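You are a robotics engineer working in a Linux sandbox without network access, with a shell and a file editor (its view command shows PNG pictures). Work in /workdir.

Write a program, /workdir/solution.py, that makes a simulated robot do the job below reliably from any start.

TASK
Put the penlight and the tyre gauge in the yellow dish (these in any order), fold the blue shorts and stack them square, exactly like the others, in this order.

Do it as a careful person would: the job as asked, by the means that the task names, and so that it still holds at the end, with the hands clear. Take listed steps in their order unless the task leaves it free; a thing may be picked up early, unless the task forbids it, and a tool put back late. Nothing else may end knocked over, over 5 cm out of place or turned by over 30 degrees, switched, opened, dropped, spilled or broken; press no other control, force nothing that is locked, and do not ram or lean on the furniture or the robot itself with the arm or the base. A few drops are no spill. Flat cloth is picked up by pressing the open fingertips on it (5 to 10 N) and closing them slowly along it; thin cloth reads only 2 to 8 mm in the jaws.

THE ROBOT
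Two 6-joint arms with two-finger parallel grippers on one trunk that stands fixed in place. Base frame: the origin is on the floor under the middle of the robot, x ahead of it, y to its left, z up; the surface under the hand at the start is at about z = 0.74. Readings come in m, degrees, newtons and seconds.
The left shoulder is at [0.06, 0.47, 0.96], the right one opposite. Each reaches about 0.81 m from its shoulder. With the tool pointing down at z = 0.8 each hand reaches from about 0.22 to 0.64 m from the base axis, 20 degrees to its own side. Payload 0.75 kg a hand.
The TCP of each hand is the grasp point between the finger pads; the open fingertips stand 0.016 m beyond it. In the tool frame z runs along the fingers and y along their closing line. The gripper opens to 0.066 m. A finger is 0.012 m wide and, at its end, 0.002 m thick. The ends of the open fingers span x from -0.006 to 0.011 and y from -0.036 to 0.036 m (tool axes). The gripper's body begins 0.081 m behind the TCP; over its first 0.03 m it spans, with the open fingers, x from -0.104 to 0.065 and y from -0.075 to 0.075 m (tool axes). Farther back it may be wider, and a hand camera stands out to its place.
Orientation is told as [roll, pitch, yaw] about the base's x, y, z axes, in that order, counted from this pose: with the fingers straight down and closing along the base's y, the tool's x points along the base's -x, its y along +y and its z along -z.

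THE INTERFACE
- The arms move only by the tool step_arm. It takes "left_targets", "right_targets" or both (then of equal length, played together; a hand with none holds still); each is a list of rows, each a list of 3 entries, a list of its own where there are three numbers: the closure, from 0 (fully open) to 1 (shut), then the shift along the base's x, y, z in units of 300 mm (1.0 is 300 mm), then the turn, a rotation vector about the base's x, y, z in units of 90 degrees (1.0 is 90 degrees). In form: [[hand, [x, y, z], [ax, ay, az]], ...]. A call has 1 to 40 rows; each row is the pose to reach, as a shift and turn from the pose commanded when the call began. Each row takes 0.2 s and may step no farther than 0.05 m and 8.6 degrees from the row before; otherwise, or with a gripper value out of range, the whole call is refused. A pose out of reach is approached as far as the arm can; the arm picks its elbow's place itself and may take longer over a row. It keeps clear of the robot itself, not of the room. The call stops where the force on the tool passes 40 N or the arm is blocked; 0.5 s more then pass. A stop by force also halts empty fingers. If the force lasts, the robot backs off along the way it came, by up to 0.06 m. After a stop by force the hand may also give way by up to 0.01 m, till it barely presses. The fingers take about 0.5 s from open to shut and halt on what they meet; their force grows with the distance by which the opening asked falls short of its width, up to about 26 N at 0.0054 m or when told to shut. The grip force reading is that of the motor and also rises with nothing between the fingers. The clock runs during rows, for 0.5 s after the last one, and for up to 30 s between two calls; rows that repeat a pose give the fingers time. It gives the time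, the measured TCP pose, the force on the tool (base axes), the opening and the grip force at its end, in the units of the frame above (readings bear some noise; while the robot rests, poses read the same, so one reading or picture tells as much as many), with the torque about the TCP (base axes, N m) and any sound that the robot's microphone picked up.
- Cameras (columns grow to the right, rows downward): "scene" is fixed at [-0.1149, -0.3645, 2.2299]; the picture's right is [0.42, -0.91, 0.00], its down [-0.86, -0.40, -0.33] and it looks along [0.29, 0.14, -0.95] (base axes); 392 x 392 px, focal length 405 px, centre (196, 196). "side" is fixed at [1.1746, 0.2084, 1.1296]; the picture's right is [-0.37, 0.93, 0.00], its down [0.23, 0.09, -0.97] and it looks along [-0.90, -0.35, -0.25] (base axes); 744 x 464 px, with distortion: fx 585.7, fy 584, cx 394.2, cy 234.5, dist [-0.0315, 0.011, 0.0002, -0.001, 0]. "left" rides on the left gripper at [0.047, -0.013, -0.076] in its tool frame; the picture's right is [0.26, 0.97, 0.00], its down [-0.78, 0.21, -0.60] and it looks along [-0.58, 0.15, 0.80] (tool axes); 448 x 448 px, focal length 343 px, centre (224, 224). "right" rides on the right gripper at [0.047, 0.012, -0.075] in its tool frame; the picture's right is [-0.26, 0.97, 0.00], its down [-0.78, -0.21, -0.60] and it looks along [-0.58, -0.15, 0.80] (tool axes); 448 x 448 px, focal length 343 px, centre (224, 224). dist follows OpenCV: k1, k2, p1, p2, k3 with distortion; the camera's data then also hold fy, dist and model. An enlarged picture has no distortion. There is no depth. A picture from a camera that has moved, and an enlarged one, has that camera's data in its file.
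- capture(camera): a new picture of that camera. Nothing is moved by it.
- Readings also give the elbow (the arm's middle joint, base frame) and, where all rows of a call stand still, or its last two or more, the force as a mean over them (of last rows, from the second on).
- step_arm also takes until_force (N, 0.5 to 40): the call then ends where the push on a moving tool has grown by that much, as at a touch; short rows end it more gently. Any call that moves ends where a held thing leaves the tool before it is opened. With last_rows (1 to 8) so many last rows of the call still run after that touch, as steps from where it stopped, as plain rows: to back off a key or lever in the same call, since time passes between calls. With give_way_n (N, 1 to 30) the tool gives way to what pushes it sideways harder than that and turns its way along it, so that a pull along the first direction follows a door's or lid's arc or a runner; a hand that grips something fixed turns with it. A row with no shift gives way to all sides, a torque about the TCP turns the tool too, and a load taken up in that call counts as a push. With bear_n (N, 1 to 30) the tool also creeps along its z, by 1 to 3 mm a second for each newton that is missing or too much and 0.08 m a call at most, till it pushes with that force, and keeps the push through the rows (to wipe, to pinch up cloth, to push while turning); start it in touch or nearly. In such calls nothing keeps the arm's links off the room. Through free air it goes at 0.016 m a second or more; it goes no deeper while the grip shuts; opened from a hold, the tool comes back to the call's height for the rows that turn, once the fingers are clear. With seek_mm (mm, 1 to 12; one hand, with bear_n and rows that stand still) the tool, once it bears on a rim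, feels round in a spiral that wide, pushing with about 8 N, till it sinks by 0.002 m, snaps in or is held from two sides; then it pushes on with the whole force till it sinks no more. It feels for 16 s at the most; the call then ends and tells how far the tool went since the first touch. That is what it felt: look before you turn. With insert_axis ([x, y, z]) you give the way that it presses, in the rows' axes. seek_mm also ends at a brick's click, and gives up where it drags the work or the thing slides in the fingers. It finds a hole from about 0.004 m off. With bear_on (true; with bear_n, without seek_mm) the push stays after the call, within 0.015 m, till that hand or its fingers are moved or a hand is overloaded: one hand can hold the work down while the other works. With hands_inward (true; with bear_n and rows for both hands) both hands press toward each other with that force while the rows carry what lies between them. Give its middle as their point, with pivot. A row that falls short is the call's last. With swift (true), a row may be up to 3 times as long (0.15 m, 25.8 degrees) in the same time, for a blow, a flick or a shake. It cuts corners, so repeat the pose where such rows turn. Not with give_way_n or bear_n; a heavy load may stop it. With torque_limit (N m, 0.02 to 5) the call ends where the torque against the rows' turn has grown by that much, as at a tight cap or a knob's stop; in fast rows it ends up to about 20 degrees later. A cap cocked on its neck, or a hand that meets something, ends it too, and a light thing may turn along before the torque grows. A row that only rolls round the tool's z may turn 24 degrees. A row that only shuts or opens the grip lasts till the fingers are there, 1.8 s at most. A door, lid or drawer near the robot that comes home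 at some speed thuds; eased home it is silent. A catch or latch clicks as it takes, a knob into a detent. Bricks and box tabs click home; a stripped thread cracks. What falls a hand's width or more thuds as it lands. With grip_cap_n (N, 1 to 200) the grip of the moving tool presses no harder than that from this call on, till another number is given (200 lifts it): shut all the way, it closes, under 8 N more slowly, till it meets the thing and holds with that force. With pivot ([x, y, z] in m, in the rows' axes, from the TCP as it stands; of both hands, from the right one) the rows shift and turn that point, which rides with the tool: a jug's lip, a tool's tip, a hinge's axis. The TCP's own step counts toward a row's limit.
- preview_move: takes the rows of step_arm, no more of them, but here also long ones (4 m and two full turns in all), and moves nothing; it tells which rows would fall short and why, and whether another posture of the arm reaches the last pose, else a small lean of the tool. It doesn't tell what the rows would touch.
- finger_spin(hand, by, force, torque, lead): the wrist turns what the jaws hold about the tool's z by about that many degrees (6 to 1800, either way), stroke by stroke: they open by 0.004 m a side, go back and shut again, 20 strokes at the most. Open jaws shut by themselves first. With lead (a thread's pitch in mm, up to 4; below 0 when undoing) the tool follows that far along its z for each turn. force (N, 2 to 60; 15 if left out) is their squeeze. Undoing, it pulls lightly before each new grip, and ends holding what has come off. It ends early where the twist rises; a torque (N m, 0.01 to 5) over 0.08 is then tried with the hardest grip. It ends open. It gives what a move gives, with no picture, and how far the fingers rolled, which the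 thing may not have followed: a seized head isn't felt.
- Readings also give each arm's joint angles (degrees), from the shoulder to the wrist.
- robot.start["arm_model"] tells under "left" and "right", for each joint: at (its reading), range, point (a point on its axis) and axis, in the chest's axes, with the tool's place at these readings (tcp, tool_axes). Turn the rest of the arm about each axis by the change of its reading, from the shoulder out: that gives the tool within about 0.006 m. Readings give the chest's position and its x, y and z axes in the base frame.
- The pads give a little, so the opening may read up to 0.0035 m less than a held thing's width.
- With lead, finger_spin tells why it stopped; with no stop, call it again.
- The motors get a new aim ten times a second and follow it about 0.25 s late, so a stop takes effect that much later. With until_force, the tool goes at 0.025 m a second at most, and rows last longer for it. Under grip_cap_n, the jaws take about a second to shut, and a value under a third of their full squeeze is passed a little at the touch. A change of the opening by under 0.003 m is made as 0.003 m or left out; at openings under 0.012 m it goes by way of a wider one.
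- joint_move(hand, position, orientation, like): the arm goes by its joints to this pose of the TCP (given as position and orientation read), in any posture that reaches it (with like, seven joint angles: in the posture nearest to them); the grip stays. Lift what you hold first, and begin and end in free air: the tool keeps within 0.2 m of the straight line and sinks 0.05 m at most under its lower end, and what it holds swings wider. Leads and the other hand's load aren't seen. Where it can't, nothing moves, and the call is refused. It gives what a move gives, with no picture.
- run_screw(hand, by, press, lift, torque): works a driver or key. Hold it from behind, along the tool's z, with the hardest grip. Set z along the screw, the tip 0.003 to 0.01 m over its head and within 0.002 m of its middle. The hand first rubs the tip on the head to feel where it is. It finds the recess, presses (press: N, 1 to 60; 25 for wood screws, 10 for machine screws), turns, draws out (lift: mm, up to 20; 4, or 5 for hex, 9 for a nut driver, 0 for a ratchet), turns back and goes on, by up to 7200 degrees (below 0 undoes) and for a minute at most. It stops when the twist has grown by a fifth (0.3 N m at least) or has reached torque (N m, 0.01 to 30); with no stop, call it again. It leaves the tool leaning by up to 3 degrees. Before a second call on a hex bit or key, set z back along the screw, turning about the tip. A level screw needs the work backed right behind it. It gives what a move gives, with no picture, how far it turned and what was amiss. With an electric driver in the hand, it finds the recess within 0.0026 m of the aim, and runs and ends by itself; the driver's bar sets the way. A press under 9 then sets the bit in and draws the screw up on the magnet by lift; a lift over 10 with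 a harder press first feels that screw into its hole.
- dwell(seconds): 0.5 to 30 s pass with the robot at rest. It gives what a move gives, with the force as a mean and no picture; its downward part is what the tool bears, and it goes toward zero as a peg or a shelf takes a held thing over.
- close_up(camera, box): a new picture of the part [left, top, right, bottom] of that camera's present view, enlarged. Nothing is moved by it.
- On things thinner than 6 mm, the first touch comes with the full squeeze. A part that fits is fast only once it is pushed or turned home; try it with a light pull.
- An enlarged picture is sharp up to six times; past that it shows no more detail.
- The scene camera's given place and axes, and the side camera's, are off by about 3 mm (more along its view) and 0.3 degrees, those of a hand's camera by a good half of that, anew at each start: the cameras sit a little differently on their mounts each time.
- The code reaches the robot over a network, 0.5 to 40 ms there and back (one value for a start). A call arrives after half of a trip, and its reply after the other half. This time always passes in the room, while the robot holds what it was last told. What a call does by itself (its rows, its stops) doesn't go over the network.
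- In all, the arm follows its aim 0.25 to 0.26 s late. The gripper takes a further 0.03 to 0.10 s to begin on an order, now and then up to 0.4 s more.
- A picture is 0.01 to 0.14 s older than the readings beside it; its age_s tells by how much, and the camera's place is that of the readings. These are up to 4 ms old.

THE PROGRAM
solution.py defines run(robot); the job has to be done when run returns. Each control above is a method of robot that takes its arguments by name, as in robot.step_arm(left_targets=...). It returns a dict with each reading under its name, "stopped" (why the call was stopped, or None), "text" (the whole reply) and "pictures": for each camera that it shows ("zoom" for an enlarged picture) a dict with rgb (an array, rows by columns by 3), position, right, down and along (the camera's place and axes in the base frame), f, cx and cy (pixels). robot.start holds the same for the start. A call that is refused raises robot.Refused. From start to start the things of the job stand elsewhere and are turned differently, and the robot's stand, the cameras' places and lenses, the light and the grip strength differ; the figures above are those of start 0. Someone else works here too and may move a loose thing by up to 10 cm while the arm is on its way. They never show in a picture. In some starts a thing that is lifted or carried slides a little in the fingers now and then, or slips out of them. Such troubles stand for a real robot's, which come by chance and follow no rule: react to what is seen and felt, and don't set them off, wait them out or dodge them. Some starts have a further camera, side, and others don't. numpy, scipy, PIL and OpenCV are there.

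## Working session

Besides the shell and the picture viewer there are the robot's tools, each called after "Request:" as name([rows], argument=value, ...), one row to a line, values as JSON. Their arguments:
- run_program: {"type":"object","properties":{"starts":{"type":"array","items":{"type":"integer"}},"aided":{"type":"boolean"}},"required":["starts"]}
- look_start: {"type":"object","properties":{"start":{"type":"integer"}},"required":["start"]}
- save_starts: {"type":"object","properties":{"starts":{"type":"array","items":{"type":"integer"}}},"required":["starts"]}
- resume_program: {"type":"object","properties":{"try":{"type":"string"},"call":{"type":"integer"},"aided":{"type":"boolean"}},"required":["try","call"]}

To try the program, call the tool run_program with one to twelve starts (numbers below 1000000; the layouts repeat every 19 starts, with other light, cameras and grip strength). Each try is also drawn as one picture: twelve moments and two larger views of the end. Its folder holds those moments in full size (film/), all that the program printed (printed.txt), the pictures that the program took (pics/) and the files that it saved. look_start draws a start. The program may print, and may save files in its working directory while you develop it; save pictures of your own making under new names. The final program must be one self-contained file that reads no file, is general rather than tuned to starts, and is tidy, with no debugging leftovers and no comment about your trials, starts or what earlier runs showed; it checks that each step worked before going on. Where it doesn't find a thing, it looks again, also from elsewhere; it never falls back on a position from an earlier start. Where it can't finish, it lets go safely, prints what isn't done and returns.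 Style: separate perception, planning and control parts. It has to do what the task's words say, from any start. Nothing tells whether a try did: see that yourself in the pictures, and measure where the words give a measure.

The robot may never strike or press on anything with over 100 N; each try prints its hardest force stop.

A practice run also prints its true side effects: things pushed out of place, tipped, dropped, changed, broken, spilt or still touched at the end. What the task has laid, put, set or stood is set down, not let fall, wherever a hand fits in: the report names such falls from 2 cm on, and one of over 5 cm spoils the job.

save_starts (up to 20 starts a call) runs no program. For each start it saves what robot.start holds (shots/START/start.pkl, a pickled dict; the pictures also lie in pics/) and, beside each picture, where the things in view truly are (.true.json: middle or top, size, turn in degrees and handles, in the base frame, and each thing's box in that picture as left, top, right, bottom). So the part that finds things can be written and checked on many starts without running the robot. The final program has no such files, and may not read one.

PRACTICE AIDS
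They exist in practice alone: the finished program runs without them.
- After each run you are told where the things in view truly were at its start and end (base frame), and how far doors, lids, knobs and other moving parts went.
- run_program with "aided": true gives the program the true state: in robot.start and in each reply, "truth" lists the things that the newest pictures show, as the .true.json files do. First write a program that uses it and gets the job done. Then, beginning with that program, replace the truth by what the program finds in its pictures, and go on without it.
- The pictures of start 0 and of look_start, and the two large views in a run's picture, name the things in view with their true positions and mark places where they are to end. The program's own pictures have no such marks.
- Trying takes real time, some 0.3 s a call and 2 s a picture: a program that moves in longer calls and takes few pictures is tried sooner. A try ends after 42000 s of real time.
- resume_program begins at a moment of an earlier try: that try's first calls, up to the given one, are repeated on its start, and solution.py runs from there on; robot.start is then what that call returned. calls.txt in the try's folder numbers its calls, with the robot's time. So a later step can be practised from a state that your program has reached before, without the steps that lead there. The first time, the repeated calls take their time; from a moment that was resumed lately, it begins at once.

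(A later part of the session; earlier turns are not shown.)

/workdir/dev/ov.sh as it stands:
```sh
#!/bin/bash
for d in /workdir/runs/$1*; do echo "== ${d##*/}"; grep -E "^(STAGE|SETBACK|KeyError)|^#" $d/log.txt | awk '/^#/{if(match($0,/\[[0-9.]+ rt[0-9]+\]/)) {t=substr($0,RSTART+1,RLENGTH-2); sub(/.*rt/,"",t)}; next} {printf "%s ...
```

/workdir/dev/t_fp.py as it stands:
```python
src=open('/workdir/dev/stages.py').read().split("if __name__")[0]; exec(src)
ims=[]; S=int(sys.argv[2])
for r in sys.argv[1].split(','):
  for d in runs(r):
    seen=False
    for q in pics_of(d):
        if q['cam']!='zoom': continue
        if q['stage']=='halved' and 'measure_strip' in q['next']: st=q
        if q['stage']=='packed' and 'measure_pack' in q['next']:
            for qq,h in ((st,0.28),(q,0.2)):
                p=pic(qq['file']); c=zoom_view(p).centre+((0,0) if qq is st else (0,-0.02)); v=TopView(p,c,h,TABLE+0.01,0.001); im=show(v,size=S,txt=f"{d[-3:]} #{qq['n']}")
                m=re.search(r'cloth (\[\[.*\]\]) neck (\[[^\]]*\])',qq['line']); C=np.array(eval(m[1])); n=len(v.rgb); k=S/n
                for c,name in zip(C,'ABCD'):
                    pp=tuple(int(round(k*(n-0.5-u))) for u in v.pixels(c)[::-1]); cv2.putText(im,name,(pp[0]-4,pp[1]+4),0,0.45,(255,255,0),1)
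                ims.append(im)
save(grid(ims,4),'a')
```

```bash
cd /workdir; dev/ov.sh 039 | cut -c1-700; python3 dev/t_pk2.py 039
```

```text
== 039_start266
room(185) corner(436) tail(538) trail(934) trail(1310) drawin(1486) ends(1669) endedFalse(1669) retake(1669) retaken(1765) tail(1765) trail(2649) drawin(2934) ends(3189) endedFalse(3189) retake(3189) retaken(3286) tail(3286) trail(3872) tail(4219) trail(4582) tail(4751) trail(4955) drawin(5044) ends(5131) endedFalse(5131) retake(5131) retaken(5173) tail(5173) trail(5325) drawin(5427) ends(5536) endedFalse(5536) !!waistband_is_not_found_(5536) corner(5536) retake(5536) retaken(5572) tail(5572) trail(5704) drawin(5778) ends(5858) endedFalse(5858) retake(5858) retaken(5897) tail(5897) trail(6037) drawin(6122) ends(6222) endedTrue(6341) hung(6341) lay(6341) flat(6420) line(6766) halved(6889) pac
== 039_start268
room(163) corner(316) tail(610) trail(1108) trail(1521) drawin(1695) ends(1873) endedTrue(2318) hung(2318) lay(2318) flat(2553) line(3318) halved(3703) packed(4316) fetched(5282) stacked(5702) back(5710) stacked(6054) square(6057) push(6057) pushed(6242) end(6266) 
== 039_start270
room(145) corner(290) tail(454) trail(829) trail(1225) drawin(1409) ends(1613) endedTrue(1955) hung(1955) lay(1955) flat(2192) line(4153) halved(4378) packed(4900) !!shorts_are_not_folded_neatly(4958) corner(4958) retake(4958) retaken(5029) tail(5029) trail(5289) trail(5518) tail(5712) trail(5939) tail(6092) trail(6217) tail(6374) trail(6478) drawin(6538) ends(6614) endedTrue(6750) hung(6750) lay(6750) flat(6831) line(7836) halved(7955) !!shorts_are_not_halved_neatly(7962) corner(7962) retake(7962) retaken(8001) tail(8001) trail(8199) trail(8373) drawin(8470) ends(8563) endedTrue(8714) hung(8714) lay(8714) flat(8780) line(9572) halved(9670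) !!shorts_are_not_halved_neatly(9673) corner(9673) r
== 039_start273
room(154) corner(405) tail(525) trail(1009) tail(1181) trail(1574) drawin(1739) ends(1926) endedTrue(2323) hung(2323) lay(2323) flat(2548) line(3283) halved(3635) packed(4294) fetched(4825) stacked(5256) back(5263) stacked(5690) back(5697) stacked(6061) square(6068) push(6068) pushed(6169) end(6180) 
== 039_start274
room(249) corner(359) tail(465) trail(923) trail(1341) drawin(1550) ends(1743) endedTrue(2105) hung(2105) lay(2105) flat(2345) line(4424) halved(4619) !!shorts_are_not_halved_neatly(4621) corner(4621) retake(4621) retaken(4691) tail(4691) trail(5308) tail(5435) trail(5709) trail(5901) tail(6035) trail(6115) drawin(6177) ends(6247) endedTrue(6365) hung(6365) lay(6365) flat(6447) line(7224) halved(7367) packed(7861) !!shorts_are_not_folded_neatly(7930) corner(7930) retake(7930) retaken(8159) tail(8159) trail(8332) trail(8549) drawin(8643) ends(8704) endedTrue(8795) hung(8795) lay(8795) flat(8851) line(8999) halved(9093) !!shorts_are_not_halved_neatly(9095) corner(9095) retake(9095) retaken(920
== 039_start279
room(145) corner(286) tail(468) trail(834) trail(1241) drawin(1409) ends(1596) endedTrue(1921) hung(1921) lay(1921) flat(2127) line(4707) halved(4854) packed(5230) !!shorts_are_not_folded_neatly(5286) corner(5286) retake(5286) retaken(5362) tail(5362) trail(5580) trail(5773) drawin(5845) ends(5917) endedTrue(6048) hung(6048) lay(6048) flat(6133) line(6928) halved(7076) packed(7470) !!shorts_are_not_folded_neatly(7526) corner(7526) retake(7526) retaken(7727) tail(7727) trail(7891) drawin(7972) ends(8050) endedTrue(8187) hung(8187) lay(8187) flat(8272) !!legs'_ends_are_not_caught(9095) corner(9095) retake(9095) retaken(9121) tail(9121) trail(9309) tail(9381) trail(9518) tail(9641) trail(9743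) 
== 039_start280
room(282) corner(523) tail(614) trail(906) trail(1254) drawin(1416) ends(1616) endedTrue(1866) hung(1866) lay(1866) flat(2085) line(2858) halved(3177) packed(4156) !!shorts_are_not_folded_neatly(4249) corner(4249) retake(4249) retaken(4367) tail(4367) trail(4792) tail(4867) trail(5151) trail(5322) drawin(5415) ends(5511) endedTrue(5641) hung(5641) lay(5641) flat(5719) line(6057) halved(6201) !!shorts_are_not_halved_neatly(6205) corner(6205) retake(6205) retaken(6316) tail(6316) trail(6488) trail(6647) drawin(6718) ends(6804) endedTrue(6925) hung(6925) lay(6925) flat(7002) line(7363) halved(7481) packed(7827) fetched(8090) stacked(8494) square(8498) push(8498) pushed(8612) end(8625) 
== 039_start281
room(146) corner(325) tail(489) trail(882) trail(1236) drawin(1427) ends(1623) endedTrue(1916) hung(1916) lay(1916) flat(2128) line(3099) halved(3450) packed(4181) !!shorts_are_not_folded_neatly(4275) corner(4275) retake(4275) retaken(4380) tail(4380) trail(4924) tail(4924) trail(5147) trail(5330) drawin(5396) ends(5471) endedTrue(5595) hung(5595) lay(5595) flat(5670) line(6147) halved(6284) packed(6598) fetched(7028) stacked(7454) back(7467) stacked(8005) back(8010) stacked(8423) !!shorts_do_not_lie_square(8429) off(8429) corner(8867) tail(8867) trail(9102) tail(9184) trail(9288) drawin(9361) ends(9432) endedTrue(9537) hung(9537) lay(9537) flat(9594) line(10009) halved(10117) !!cross_fold_i
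== 039_start284
room(142) corner(475) tail(580) trail(879) trail(1335) drawin(1506) ends(1698) endedTrue(2014) hung(2014) lay(2014) flat(2235) line(3395) halved(3728) packed(4469) fetched(5028) stacked(5422) square(5434) push(5434) pushed(5612) end(5633) 
== 039_start287
room(152) corner(356) tail(502) trail(879) trail(1310) drawin(1479) ends(1669) endedTrue(1906) hung(1906) lay(1906) flat(2124) line(3345) halved(3720) packed(4315) !!shorts_are_not_folded_neatly(4452) corner(4452) retake(4452) retaken(4596) tail(4596) trail(4942) tail(5054) trail(5193) tail(5336) trail(5648) tail(5648) trail(5804) trail(5951) tail(6097) trail(6270) trail(6507) drawin(6575) ends(6658) endedFalse(6658) retake(6658) retaken(6789) tail(6789) trail(7100) drawin(7175) ends(7265) endedTrue(7416) hung(7416) lay(7416) flat(7738) line(8599) halved(8729) !!shorts_are_not_halved_neatly(8733) corner(8733) retake(8733) retaken(8875) tail(8875) trail(9189) tail(9270) trail(9395) tail(9477)
== 039_start293
room(220) corner(335) tail(464) trail(840) trail(1263) drawin(1500) ends(1674) endedTrue(2029) hung(2029) lay(2029) flat(2293) line(4590) halved(4718) !!shorts_are_not_halved_neatly(4723) corner(4723) retake(4723) retaken(4759) tail(4759) trail(5023) tail(5166) trail(5409) tail(5581) trail(5723) tail(5868) trail(5997) drawin(6075) ends(6149) endedTrue(6285) hung(6285) lay(6285) flat(6355) line(7001) halved(7144) packed(7537) fetched(8254) !!folded_shorts_are_not_caught(8741) corner(8817) retake(8817) retaken(8859) tail(8859) trail(9044) tail(9152) trail(9349) trail(9519) drawin(9578) ends(9645) endedTrue(9749) hung(9749) lay(9749) flat(9814) line(10341) halved(10441) packed(10726) !!shorts_a
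== 039_start298
room(145) corner(321) tail(477) trail(864) trail(1302) drawin(1474) ends(1663) endedTrue(1985) hung(1985) lay(1985) flat(2227) line(4316) halved(4640) !!shorts_are_not_halved_neatly(4646) corner(4646) retake(4646) retaken(4708) tail(4708) trail(4929) trail(5125) drawin(5221) ends(5312) endedTrue(5478) hung(5478) lay(5478) flat(5554) line(6322) halved(6449) packed(6810) !!shorts_are_not_folded_neatly(6880) corner(6880) retake(6880) retaken(6953) tail(6953) down(7234) trail(7316) tail(7330) trail(7704) tail(7906) trail(7999) drawin(8069) ends(8149) endedFalse(8149) retake(8149) retaken(8381) tail(8381) trail(8734) trail(8900) tail(9030) trail(9123) trail(9278) drawin(9333) ends(9394) endedTrue
4 9 0.235 039:280 strip 0.005 slant 0.021 span 0.219 L 0.0045 -87 R 0.0072 -86 | 4.5 0.278 0.32 0.009 ok
8 25 0.235 039:280 strip 0.008 slant 0.090 span 0.189 L 0.006 -90 R 0.0077 -90 | 9.0 0.296 0.285 0.006 BAD
12 20 0.285 039:281 strip 0.003 slant 0.074 span 0.201 L 0.0056 -88 R 0.0063 -87 | 10.0 0.279 0.326 0.015 BAD
16 16 0.235 039:266 strip 0.003 slant 0.079 span 0.224 L 0.0046 -88 R 0.0055 -87 | 6.5 0.27 0.304 0.006 ok
16 20 0.185 039:284 strip 0.004 slant 0.015 span 0.2 L 0.0077 -88 R 0.0077 -89 | 10.5 0.271 0.31 0.011 ok
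17 27 0.285 039:270 strip 0.003 slant 0.085 span 0.182 L 0.006 -88 R 0.0062 -88 | 2.0 0.26 0.304 0.018 BAD
20 36 0.285 039:270 strip 0.005 slant 0.090 span 0.183 L 0.0062 -88 R 0.006 -88 | 9.0 0.256 0.305 0.019 BAD
20 36 0.335 039:279 strip 0.006 slant 0.090 span 0.205 L 0.0073 -88 R 0.0063 -88 | 0.0 0.266 0.324 0.013 BAD
20 38 0.285 039:273 strip 0.004 slant 0.090 span 0.197 L 0.0067 -88 R 0.0063 -87 | 5.5 0.264 0.294 0.004 ok
21 16 0.285 039:281 strip 0.007 slant 0.000 span 0.228 L 0.0052 -87 R 0.0052 -86 | 3.0 0.273 0.331 0.011 ok
23 47 0.335 039:293 strip 0.005 slant 0.090 span 0.176 L 0.006 -88 R 0.0067 -88 | 5.0 0.258 0.29 0.011 BAD
24 44 0.335 039:268 strip 0.003 slant 0.050 span 0.211 L 0.007 -90 R 0.0066 -86 | 8.0 0.278 0.3 0.009 ok
24 46 0.335 039:298 strip 0.008 slant 0.090 span 0.185 L 0.0068 -88 R 0.0063 -88 | 11.5 0.268 0.283 0.018 BAD
24 48 0.335 039:287 strip 0.004 slant 0.090 span 0.193 L 0.0077 -90 R 0.0075 -87 | 12.0 0.287 0.289 0.009 BAD
28 47 0.335 039:274 strip 0.006 slant 0.074 span 0.187 L 0.0067 -90 R 0.0085 -89 | 0.5 0.261 0.282 0.015 BAD
28 48 0.335 039:279 strip 0.006 slant 0.090 span 0.2 L 0.0059 -88 R 0.0073 -88 | 4.0 0.26 0.317 0.013 BAD
32 47 0.335 039:274 strip 0.006 slant 0.090 span 0.186 L 0.007 -89 R 0.0077 -89 | 12.0 0.262 0.27 0.016 BAD
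32 47 0.335 039:293 strip 0.005 slant 0.090 span 0.185 L 0.006 -89 R 0.0067 -89 | 4.5 0.27 0.293 0.008 ok
```

```bash
cd /workdir && python3 dev/t_att.py 039 200 | cut -c1-400
```

```text
266 435 neck [0.661 0.094] CDx [0.67  0.661] hems [[0.288, 0.051], [0.296, 0.131]] W [('0.608', '0.008')] H [('0.311', '0.078', '0.0032')] gaps 3 span ['0.428'] | (F([0.274 0.258] -94.4), 0.003) |  6.5) 0.270x0.304), 0.006)
268 225 neck [0.56  0.088] CDx [0.657 0.633] hems [[0.368, 0.069], [0.362, 0.097]] W [('0.589', '0.0077')] H [('0.38', '0.083', '0.0049')] gaps 1 span ['0.401'] | (F([0.363 0.214] -98.3), 0.003) |  8.0) 0.278x0.300), 0.009)
270 197 neck [0.664 0.092] CDx [0.675 0.661] hems [[0.304, 0.033], [0.3, 0.119]] W [('0.614', '0.0048')] H [('0.318', '0.071', '0.0036')] gaps 8 span ['0.441'] | (F([0.306 0.22 ] -92.5), 0.005) |  9.0) 0.256x0.305), 0.019)
270 485 neck [0.674 0.093] CDx [0.673 0.676] hems [[0.32, 0.039], [0.322, 0.135]] W [('0.624', '0.0048')] H [('0.357', '0.088', '0.0022'), ('0.352', '0.098', '0.0026'), ('0.351', '0.091', '0.0031'), ('0.349', '0.089', '0.0034')] gaps 6 span ['0.407'] | (F([0.311 0.198] -89.2), 0.020) | None
270 688 neck [0.67  0.093] CDx [0.671 0.669] hems [[0.324, 0.031], [0.308, 0.125]] W [('0.616', '0.0048')] H [('0.329', '0.093', '0.0022'), ('0.331', '0.096', '0.0024'), ('0.326', '0.093', '0.0034')] gaps 8 span ['0.407'] | (F([0.312 0.231] -90.1), 0.018) | None
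270 895 neck [0.659 0.1  ] CDx [0.657 0.669] hems [[0.308, 0.045], [0.296, 0.123]] W [('0.606', '0.0055')] H [('0.322', '0.059', '0.0041')] gaps 3 span ['0.433'] | (F([0.311 0.216] -94.2), 0.003) |  2.0) 0.260x0.304), 0.018)
273 205 neck [0.665 0.077] CDx [0.673 0.655] hems [[0.308, 0.079], [0.318, 0.121]] W [('0.618', '0.0044')] H [('0.335', '0.092', '0.01')] gaps 1 span ['0.4'] | (F([0.321 0.208] -91.3), 0.004) |  5.5) 0.264x0.294), 0.004)
274 212 neck [0.664 0.081] CDx [0.662 0.658] hems [[0.368, 0.039], [0.354, 0.107]] W [('0.612', '0.007')] H [('0.37', '0.079', '0.0027'), ('0.372', '0.06', '0.0025'), ('0.377', '0.06', '0.0025'), ('0.379', '0.062', '0.0037')] gaps 4 span ['0.451'] | (F([0.363 0.182] -90.2), 0.019) | None
274 490 neck [0.664 0.078] CDx [0.669 0.668] hems [[0.364, 0.019], [0.352, 0.127]] W [('0.61', '0.005')] H [('0.375', '0.095', '0.0025'), ('0.375', '0.104', '0.0032')] gaps 6 span ['0.435'] | (F([0.36 0.22] -95.0), 0.006) |  0.5) 0.261x0.282), 0.015)
274 726 neck [0.66  0.117] CDx [0.656 0.651] hems [[0.348, 0.075], [0.376, 0.095]] W [('0.611', '0.004')] H [('0.384', '0.064', '0.0032')] gaps 0 span ['0.443'] | (F([0.348 0.216] -89.0), 0.016) | None
274 863 neck [0.661 0.099] CDx [0.656 0.667] hems [[0.364, 0.041], [0.354, 0.119]] W [('0.606', '0.0065')] H [('0.372', '0.092', '0.0025'), ('0.377', '0.096', '0.0035')] gaps 5 span ['0.434'] | (F([0.361 0.221] -94.6), 0.006) |  12.0) 0.262x0.270), 0.016)
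279 214 neck [0.648 0.092] CDx [0.658 0.646] hems [[0.362, 0.041], [0.38, 0.131]] W [('0.597', '0.0048')] H [('0.401', '0.083', '0.0024'), ('0.382', '0.102', '0.0022'), ('0.386', '0.108', '0.0022'), ('0.395', '0.127', '0.0041')] gaps 7 span ['0.368'] | (F([0.347 0.18 ] -93.4), 0.006) |  0.0) 0.266x0.324), 0.013)
279 455 neck [0.654 0.09 ] CDx [0.663 0.644] hems [[0.362, 0.023], [0.362, 0.097]] W [('0.602', '0.0053')] H [('0.37', '0.064', '0.0022'), ('0.368', '0.073', '0.0024'), ('0.367', '0.08', '0.0041')] gaps 6 span ['0.419'] | (F([0.346 0.203] -92.6), 0.006) |  4.0) 0.260x0.317), 0.013)
279 678 neck [0.655 0.085] CDx [0.647 0.657] hems [[0.386, 0.035], [0.374, 0.101]] W [('0.607', '0.0041')] H [('0.379', '0.065', '0.002'), ('0.381', '0.061', '0.0029'), ('0.38', '0.063', '0.0018'), ('0.381', '0.071', '0.0024')] gaps 5 span [] | None | None
279 981 neck [0.658 0.083] CDx [0.656 0.657] hems [[0.366, 0.035], [0.358, 0.109]] W [('0.609', '0.0045')] H [('0.372', '0.063', '0.0034')] gaps 4 span ['0.443'] | (F([0.353 0.21 ] -94.7), 0.005) | None
280 193 neck [0.656 0.091] CDx [0.669 0.662] hems [[0.28, 0.059], [0.278, 0.111]] W [('0.596', '0.0075')] H [('0.29', '0.082', '0.0039')] gaps 1 span ['0.397'] | (F([0.269 0.226] -92.2), 0.008) |  9.0) 0.296x0.285), 0.006)
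280 382 neck [0.661 0.086] CDx [0.662 0.669] hems [[0.29, 0.073], [0.282, 0.129]] W [('0.599', '0.004')] H [('0.305', '0.079', '0.0034')] gaps 2 span ['0.408'] | (F([0.262 0.23 ] -87.9), 0.013) | None
280 512 neck [0.677 0.081] CDx [0.679 0.678] hems [[0.296, 0.063], [0.302, 0.141]] W [('0.613', '0.0036')] H [('0.319', '0.077', '0.0041')] gaps 3 span ['0.376'] | (F([0.272 0.236] -97.7), 0.005) |  4.5) 0.278x0.320), 0.009)
281 204 neck [0.66  0.082] CDx [0.673 0.671] hems [[0.3, 0.067], [0.302, 0.125]] W [('0.605', '0.0041')] H [('0.329', '0.108', '0.0033')] gaps 2 span ['0.375'] | (F([0.316 0.213] -96.7), 0.003) |  10.0) 0.279x0.326), 0.015)
281 386 neck [0.681 0.092] CDx [0.674 0.687] hems [[0.326, 0.037], [0.32, 0.119]] W [('0.626', '0.0033')] H [('0.352', '0.092', '0.0041')] gaps 3 span ['0.402'] | (F([0.314 0.222] -97.0), 0.007) |  3.0) 0.273x0.331), 0.011)
281 671 neck [0.664 0.087] CDx [0.674 0.666] hems [[0.306, 0.035], [0.308, 0.119]] W [('0.597', '0.0059')] H [('0.324', '0.083', '0.0037')] gaps 4 span ['0.406'] | (F([0.287 0.216] -93.0), 0.004) | None
281 858 neck [0.672 0.087] CDx [0.67  0.676] hems [[0.32, 0.039], [0.314, 0.109]] W [('0.617', '0.0044')] H [] gaps 1 span [] | None | None
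284 194 neck [0.671 0.083] CDx [0.668 0.678] hems [[0.294, 0.059], [0.294, 0.131]] W [('0.623', '0.0048')] H [('0.307', '0.072', '0.0037')] gaps 2 span ['0.425'] | (F([0.285 0.255] -96.0), 0.004) |  10.5) 0.271x0.310), 0.011)
287 214 neck [0.657 0.091] CDx [0.67  0.656] hems [[0.354, 0.067], [0.366, 0.147]] W [('0.613', '0.0042')] H [('0.411', '0.095', '0.0034')] gaps 3 span ['0.374'] | (F([0.351 0.175] -89.8), 0.004) |  12.0) 0.287x0.289), 0.009)
287 578 neck [0.594 0.137] CDx [0.607 0.606] hems [[0.432, 0.035], [0.432, 0.107]] W [('0.616', '0.0051')] H [('0.487', '0.108', '0.0051')] gaps 7 span ['0.188'] | (F([0.375 0.094] -92.4), 0.049) | None
293 215 neck [0.668 0.067] CDx [0.673 0.671] hems [[0.358, 0.043], [0.364, 0.121]] W [('0.618', '0.0043')] H [('0.387', '0.082', '0.0025'), ('0.394', '0.081', '0.0024'), ('0.389', '0.084', '0.0032')] gaps 6 span ['0.389'] | (F([0.363 0.184] -90.2), 0.015) | None
293 471 neck [0.668 0.07 ] CDx [0.669 0.664] hems [[0.364, 0.025], [0.364, 0.107]] W [('0.616', '0.0043')] H [('0.388', '0.068', '0.0039')] gaps 6 span ['0.435'] | (F([0.366 0.217] -95.3), 0.005) |  4.5) 0.270x0.293), 0.008)
293 805 neck [0.664 0.089] CDx [0.672 0.664] hems [[0.36, 0.059], [0.37, 0.139]] W [('0.613', '0.0045')] H [('0.399', '0.104', '0.0029'), ('0.41', '0.101', '0.0036')] gaps 5 span ['0.373'] | (F([0.367 0.2  ] -95.5), 0.005) |  5.0) 0.258x0.290), 0.011)
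298 210 neck [0.654 0.087] CDx [0.67  0.662] hems [[0.356, 0.031], [0.352, 0.115]] W [('0.605', '0.0061')] H [('0.38', '0.076', '0.0023'), ('0.383', '0.073', '0.0029'), ('0.38', '0.076', '0.0044')] gaps 6 span ['0.42'] | (F([0.362 0.205] -91.7), 0.009) | None
298 400 neck [0.665 0.088] CDx [0.66  0.668] hems [[0.368, 0.053], [0.38, 0.147]] W [('0.615', '0.0068')] H [('0.396', '0.117', '0.0013'), ('0.399', '0.122', '0.0029'), ('0.41', '0.134', '0.0036')] gaps 5 span ['0.369'] | (F([0.354 0.184] -90.3), 0.008) |  11.5) 0.268x0.283), 0.018)
298 799 neck [0.66  0.072] CDx [0.65  0.656] hems [[0.39, 0.045], [0.394, 0.139]] W [('0.61', '0.0053')] H [('0.405', '0.093', '0.0025'), ('0.411', '0.089', '0.0027'), ('0.412', '0.095', '0.003'), ('0.41', '0.096', '0.0042')] gaps 6 span ['0.405'] | (F([0.351 0.234] -89.5), 0.023) | None
```

View /workdir/view/a.png

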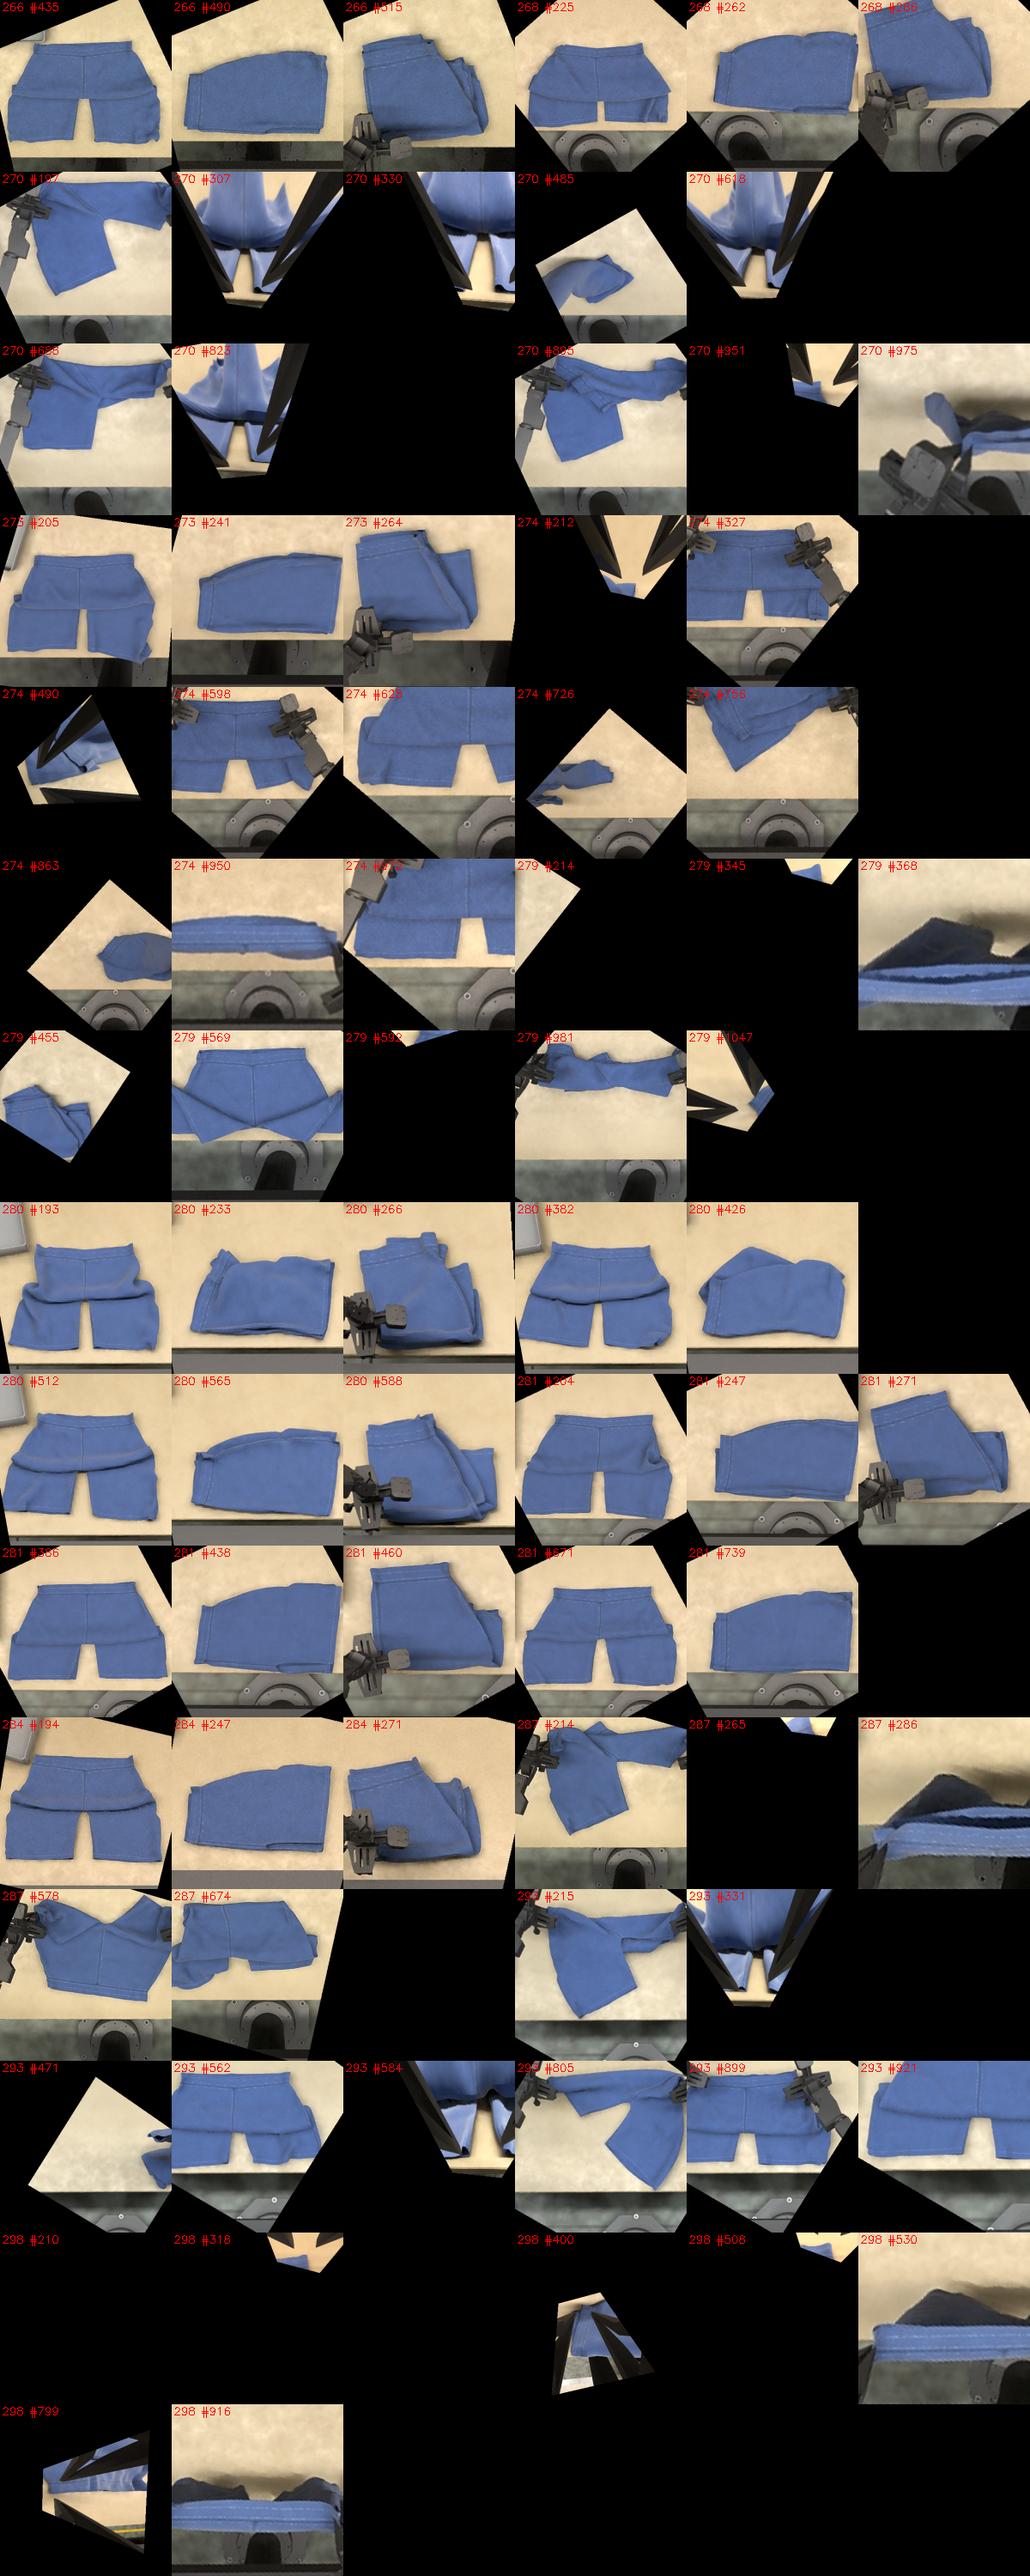

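```bash
cd /workdir && cat dev/stages.py | head -30; ls runs/039_start270/pics | head -8; ls runs/039_start270/pics | tail -4; for d in runs/039*; do echo $d $(ls $d/pics/*.png | wc -l) $(grep -c "close_up\|capture " $d/log.txt); done
```

```text
# stages.py RUN size stage... : top views of the scene zooms that belong to given stages, one row per start
exec(open('/workdir/dev/lib.py').read())
def pics_of(d):
    "(call number, camera, file) for each picture that the program took"
    L=open(d+'/log.txt').read().split('\n'); fs=[f for f in sorted(glob.glob(d+'/pics/*.png')) if not os.path.basename(f).startswith('000')]
    out=[]; stage='start'; last=''
    for i,l in enumerate(L):
        if l.startswith('STAGE'): stage=l.split()[1]
        m=re.match(r'#(\d+) (capture|close_up) (\w+)',l)
        if m: out.append(dict(n=int(m[1]),cam='zoom' if m[2]=='close_up' else m[3],stage=stage,file=fs[len(out)],after=last,next=L[i+1],line=l))
        m=re.match(r'#\d+ \[[^\]]*\] (\S+)',l)
        if m: last=m[1]
    return out
def runs(r): return [d for x in r.split(',') for d in sorted(glob.glob(f'/workdir/runs/{x}' if 'start' in x else f'/workdir/runs/{x}*'))]
def zoom_view(p,half=None,z=TABLE+0.005,cell=0.002):
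    c=p['position']+(lambda d:d*(z-p['position'][2])/d[2])(p['along']+(p['rgb'].shape[1]/2-p['cx'])/p['f']*p['right']+(p['rgb'].shape[0]/2-p['cy'])/p['f']*p['down'])
    return TopView(p,c[:2],half or 0.33,z,cell)
if __name__=='__main__':
    S=int(sys.argv[2]); ncol=int(sys.argv[3]); ims=[]
    for d in runs(sys.argv[1]):
        P=pics_of(d); row=[]
        for spec in sys.argv[4:]:
            st,cam,k=spec.split(':'); sel=[q for q in P if q['stage']==st and q['cam']==cam]
            try: q=sel[int(k)]
            except IndexError: row.append(np.zeros((S,S,3),np.uint8)); continue
            p=pic(q['file']); t=f"{d.split('start')[1]} {st} #{q['n']}"
            if cam=='zoom': row.append(show(zoom_view(p),txt=t,size=S))
            else:
                i=cv2.resize(p['rgb'],(S,S),interpolation=cv2.INTER_AREA); i=np.clip(i*(245/max(np.percentile(i,98),120)),0,255).astype(np.uint8); cv2.putText(i,t,(2,12),0,0.42,(255,0,0),1); row.append(i)
        if any(r.any() for r in row): ims+=row
000_left.json
000_left.png
000_right.json
000_right.png
000_scene.json
000_scene.png
000_side.json
000_side.png
985_right.json
985_right.png
997_right.json
997_right.png
runs/039_start266 138 134
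runs/039_start268 98 94
runs/039_start270 162 158
runs/039_start273 90 86
runs/039_start274 167 163
runs/039_start279 168 164
runs/039_start280 127 123
runs/039_start281 146 142
runs/039_start284 86 82
runs/039_start287 180 176
runs/039_start293 166 162
runs/039_start298 174 170
```

```bash
cd /workdir && sed -i "s#sorted(glob.glob(d+'/pics/\*.png'))#sorted(glob.glob(d+'/pics/*.png'),key=lambda f:int(os.path.basename(f).split('_')[0]))#" dev/stages.py && sed -i 's/save(grid(ims,4)/save(grid(ims,6)/' dev/t_fp.py && python3 dev/t_fp.py 039 300
```

```text
(no output)
```

View /workdir/view/a.png

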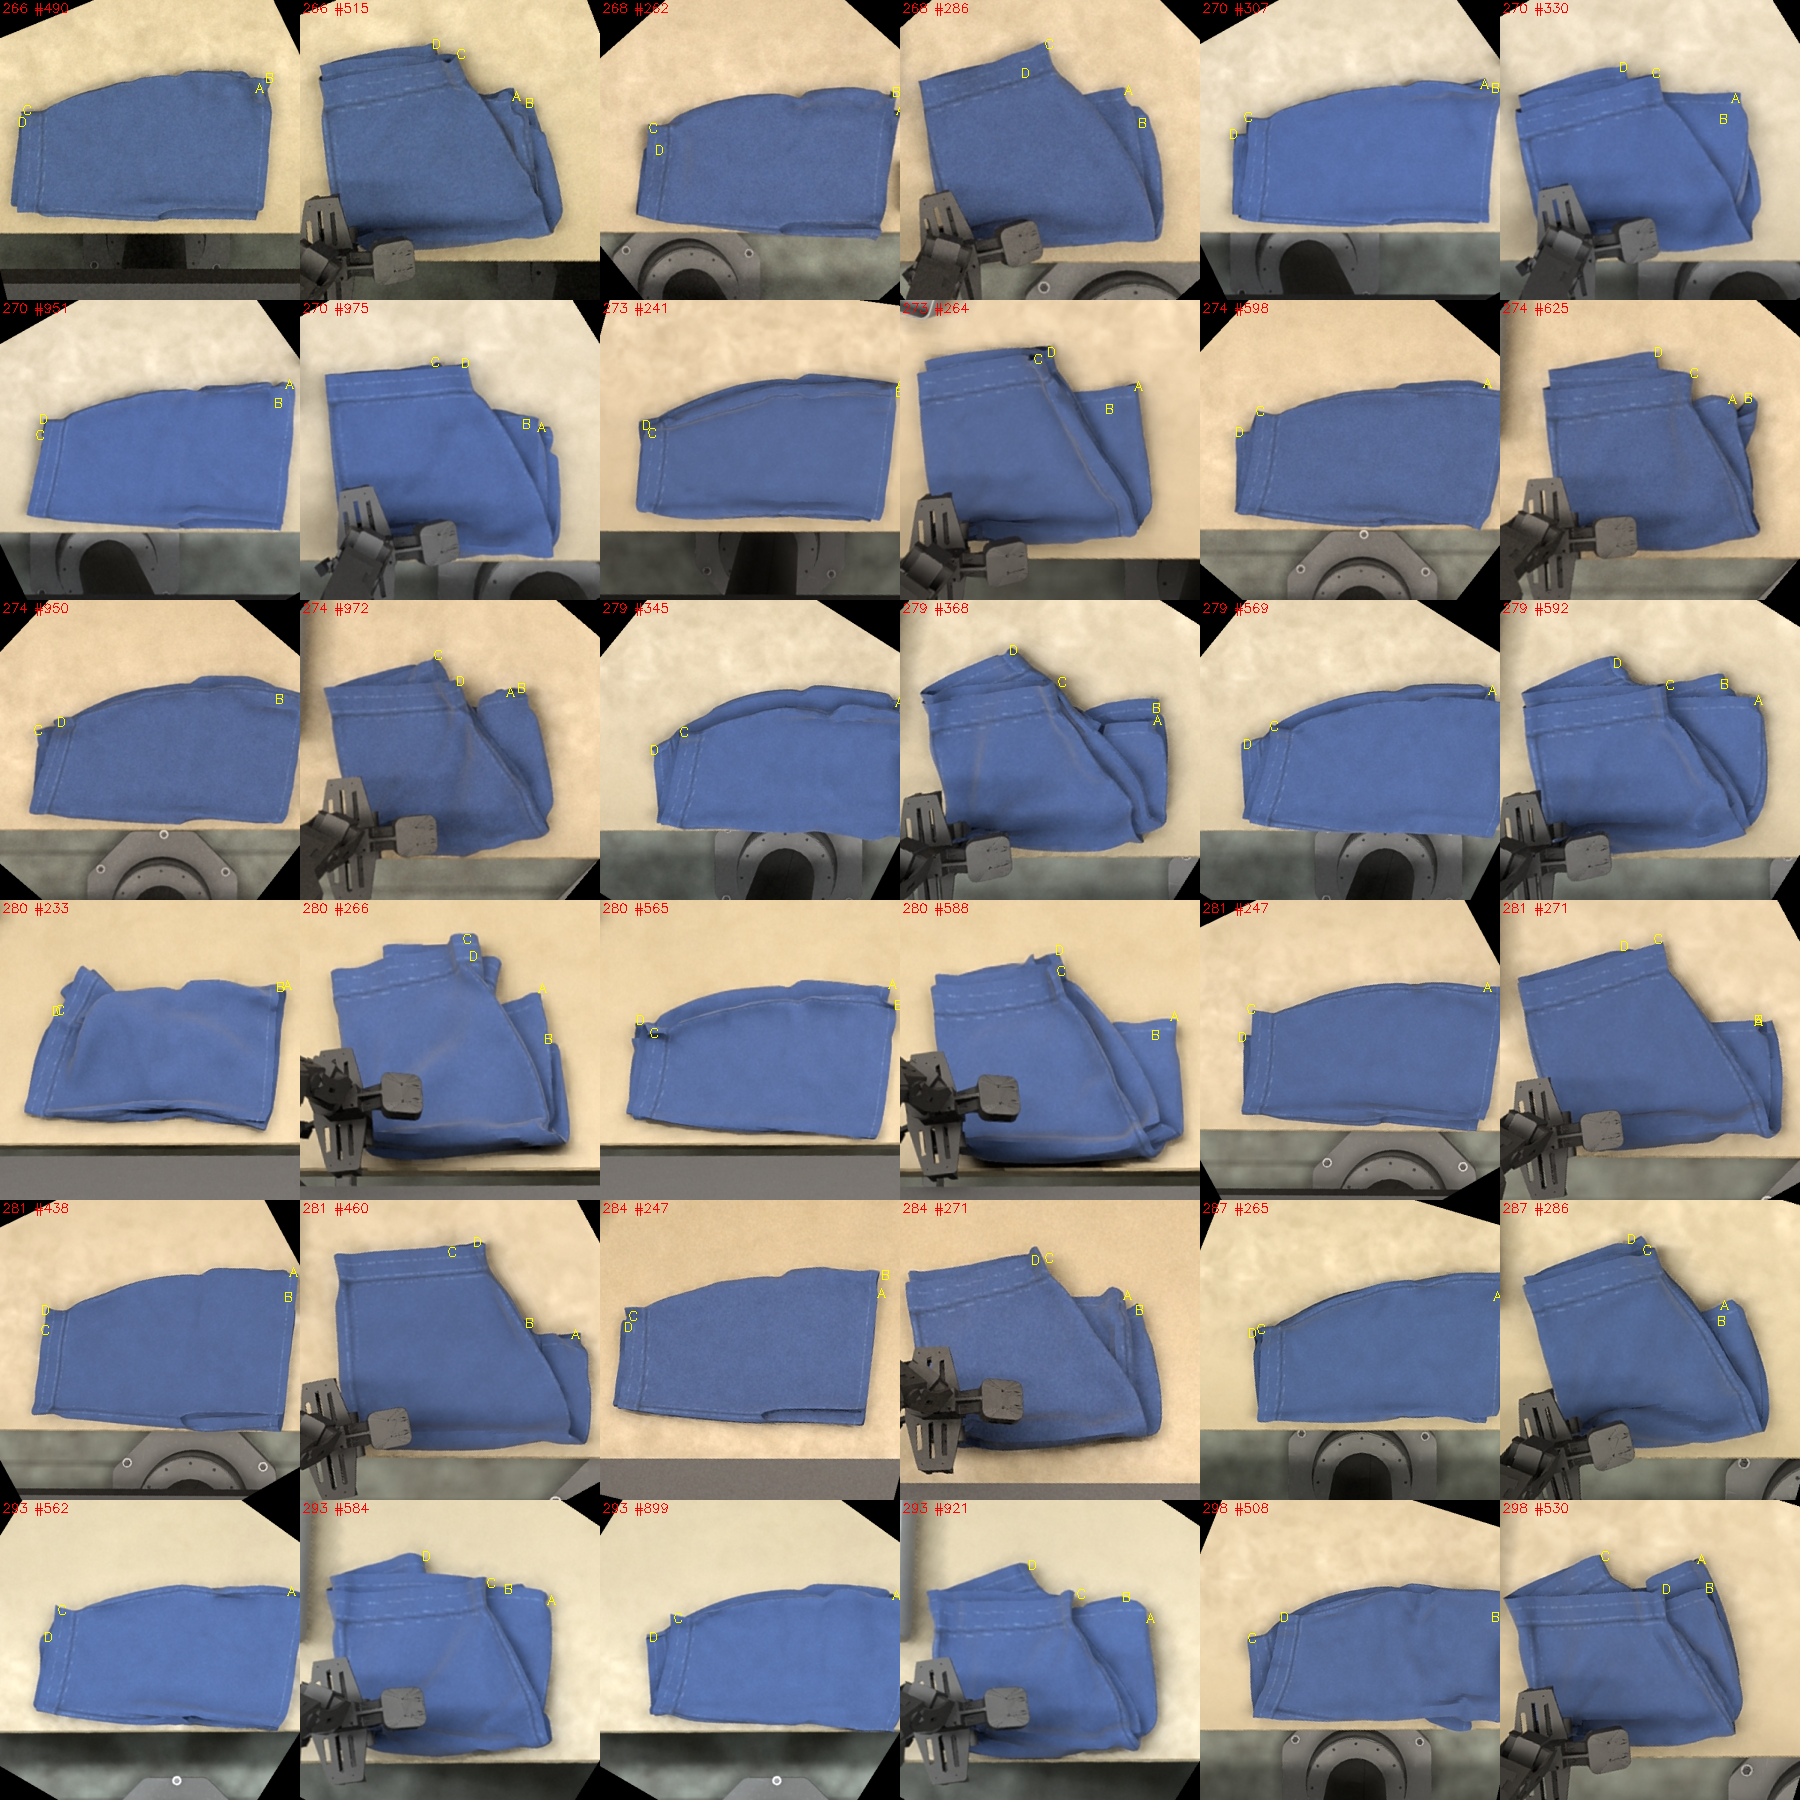

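```bash
cd /workdir; ls; wc -l src/*.py; cat dev/final.sh; cat dev/mk.sh
```

```text
__pycache__
dev
old
pics
runs
shots
solution.py
src
start0
view
   323 src/a_geometry.py
   334 src/a_plans.py
   271 src/b_perception.py
   168 src/b_qcloth.py
   386 src/c_control.py
   259 src/d_things.py
   491 src/d_tshorts.py
   133 src/e_job.py
  2365 total
#!/bin/bash
cd /workdir; cat src/a_geometry.py src/a_plans.py src/b_*.py src/c_control.py src/d_*.py src/e_job.py > solution.py; python3 -m py_compile solution.py
#!/bin/bash
cd /workdir; cat src/a_geometry.py src/a_plans.py src/b_*.py src/c_control.py src/d_*.py src/e_job.py dev/dbg.py dev/ids.py dev/$1 dev/wrap.py > solution.py; python3 -m py_compile solution.py
```

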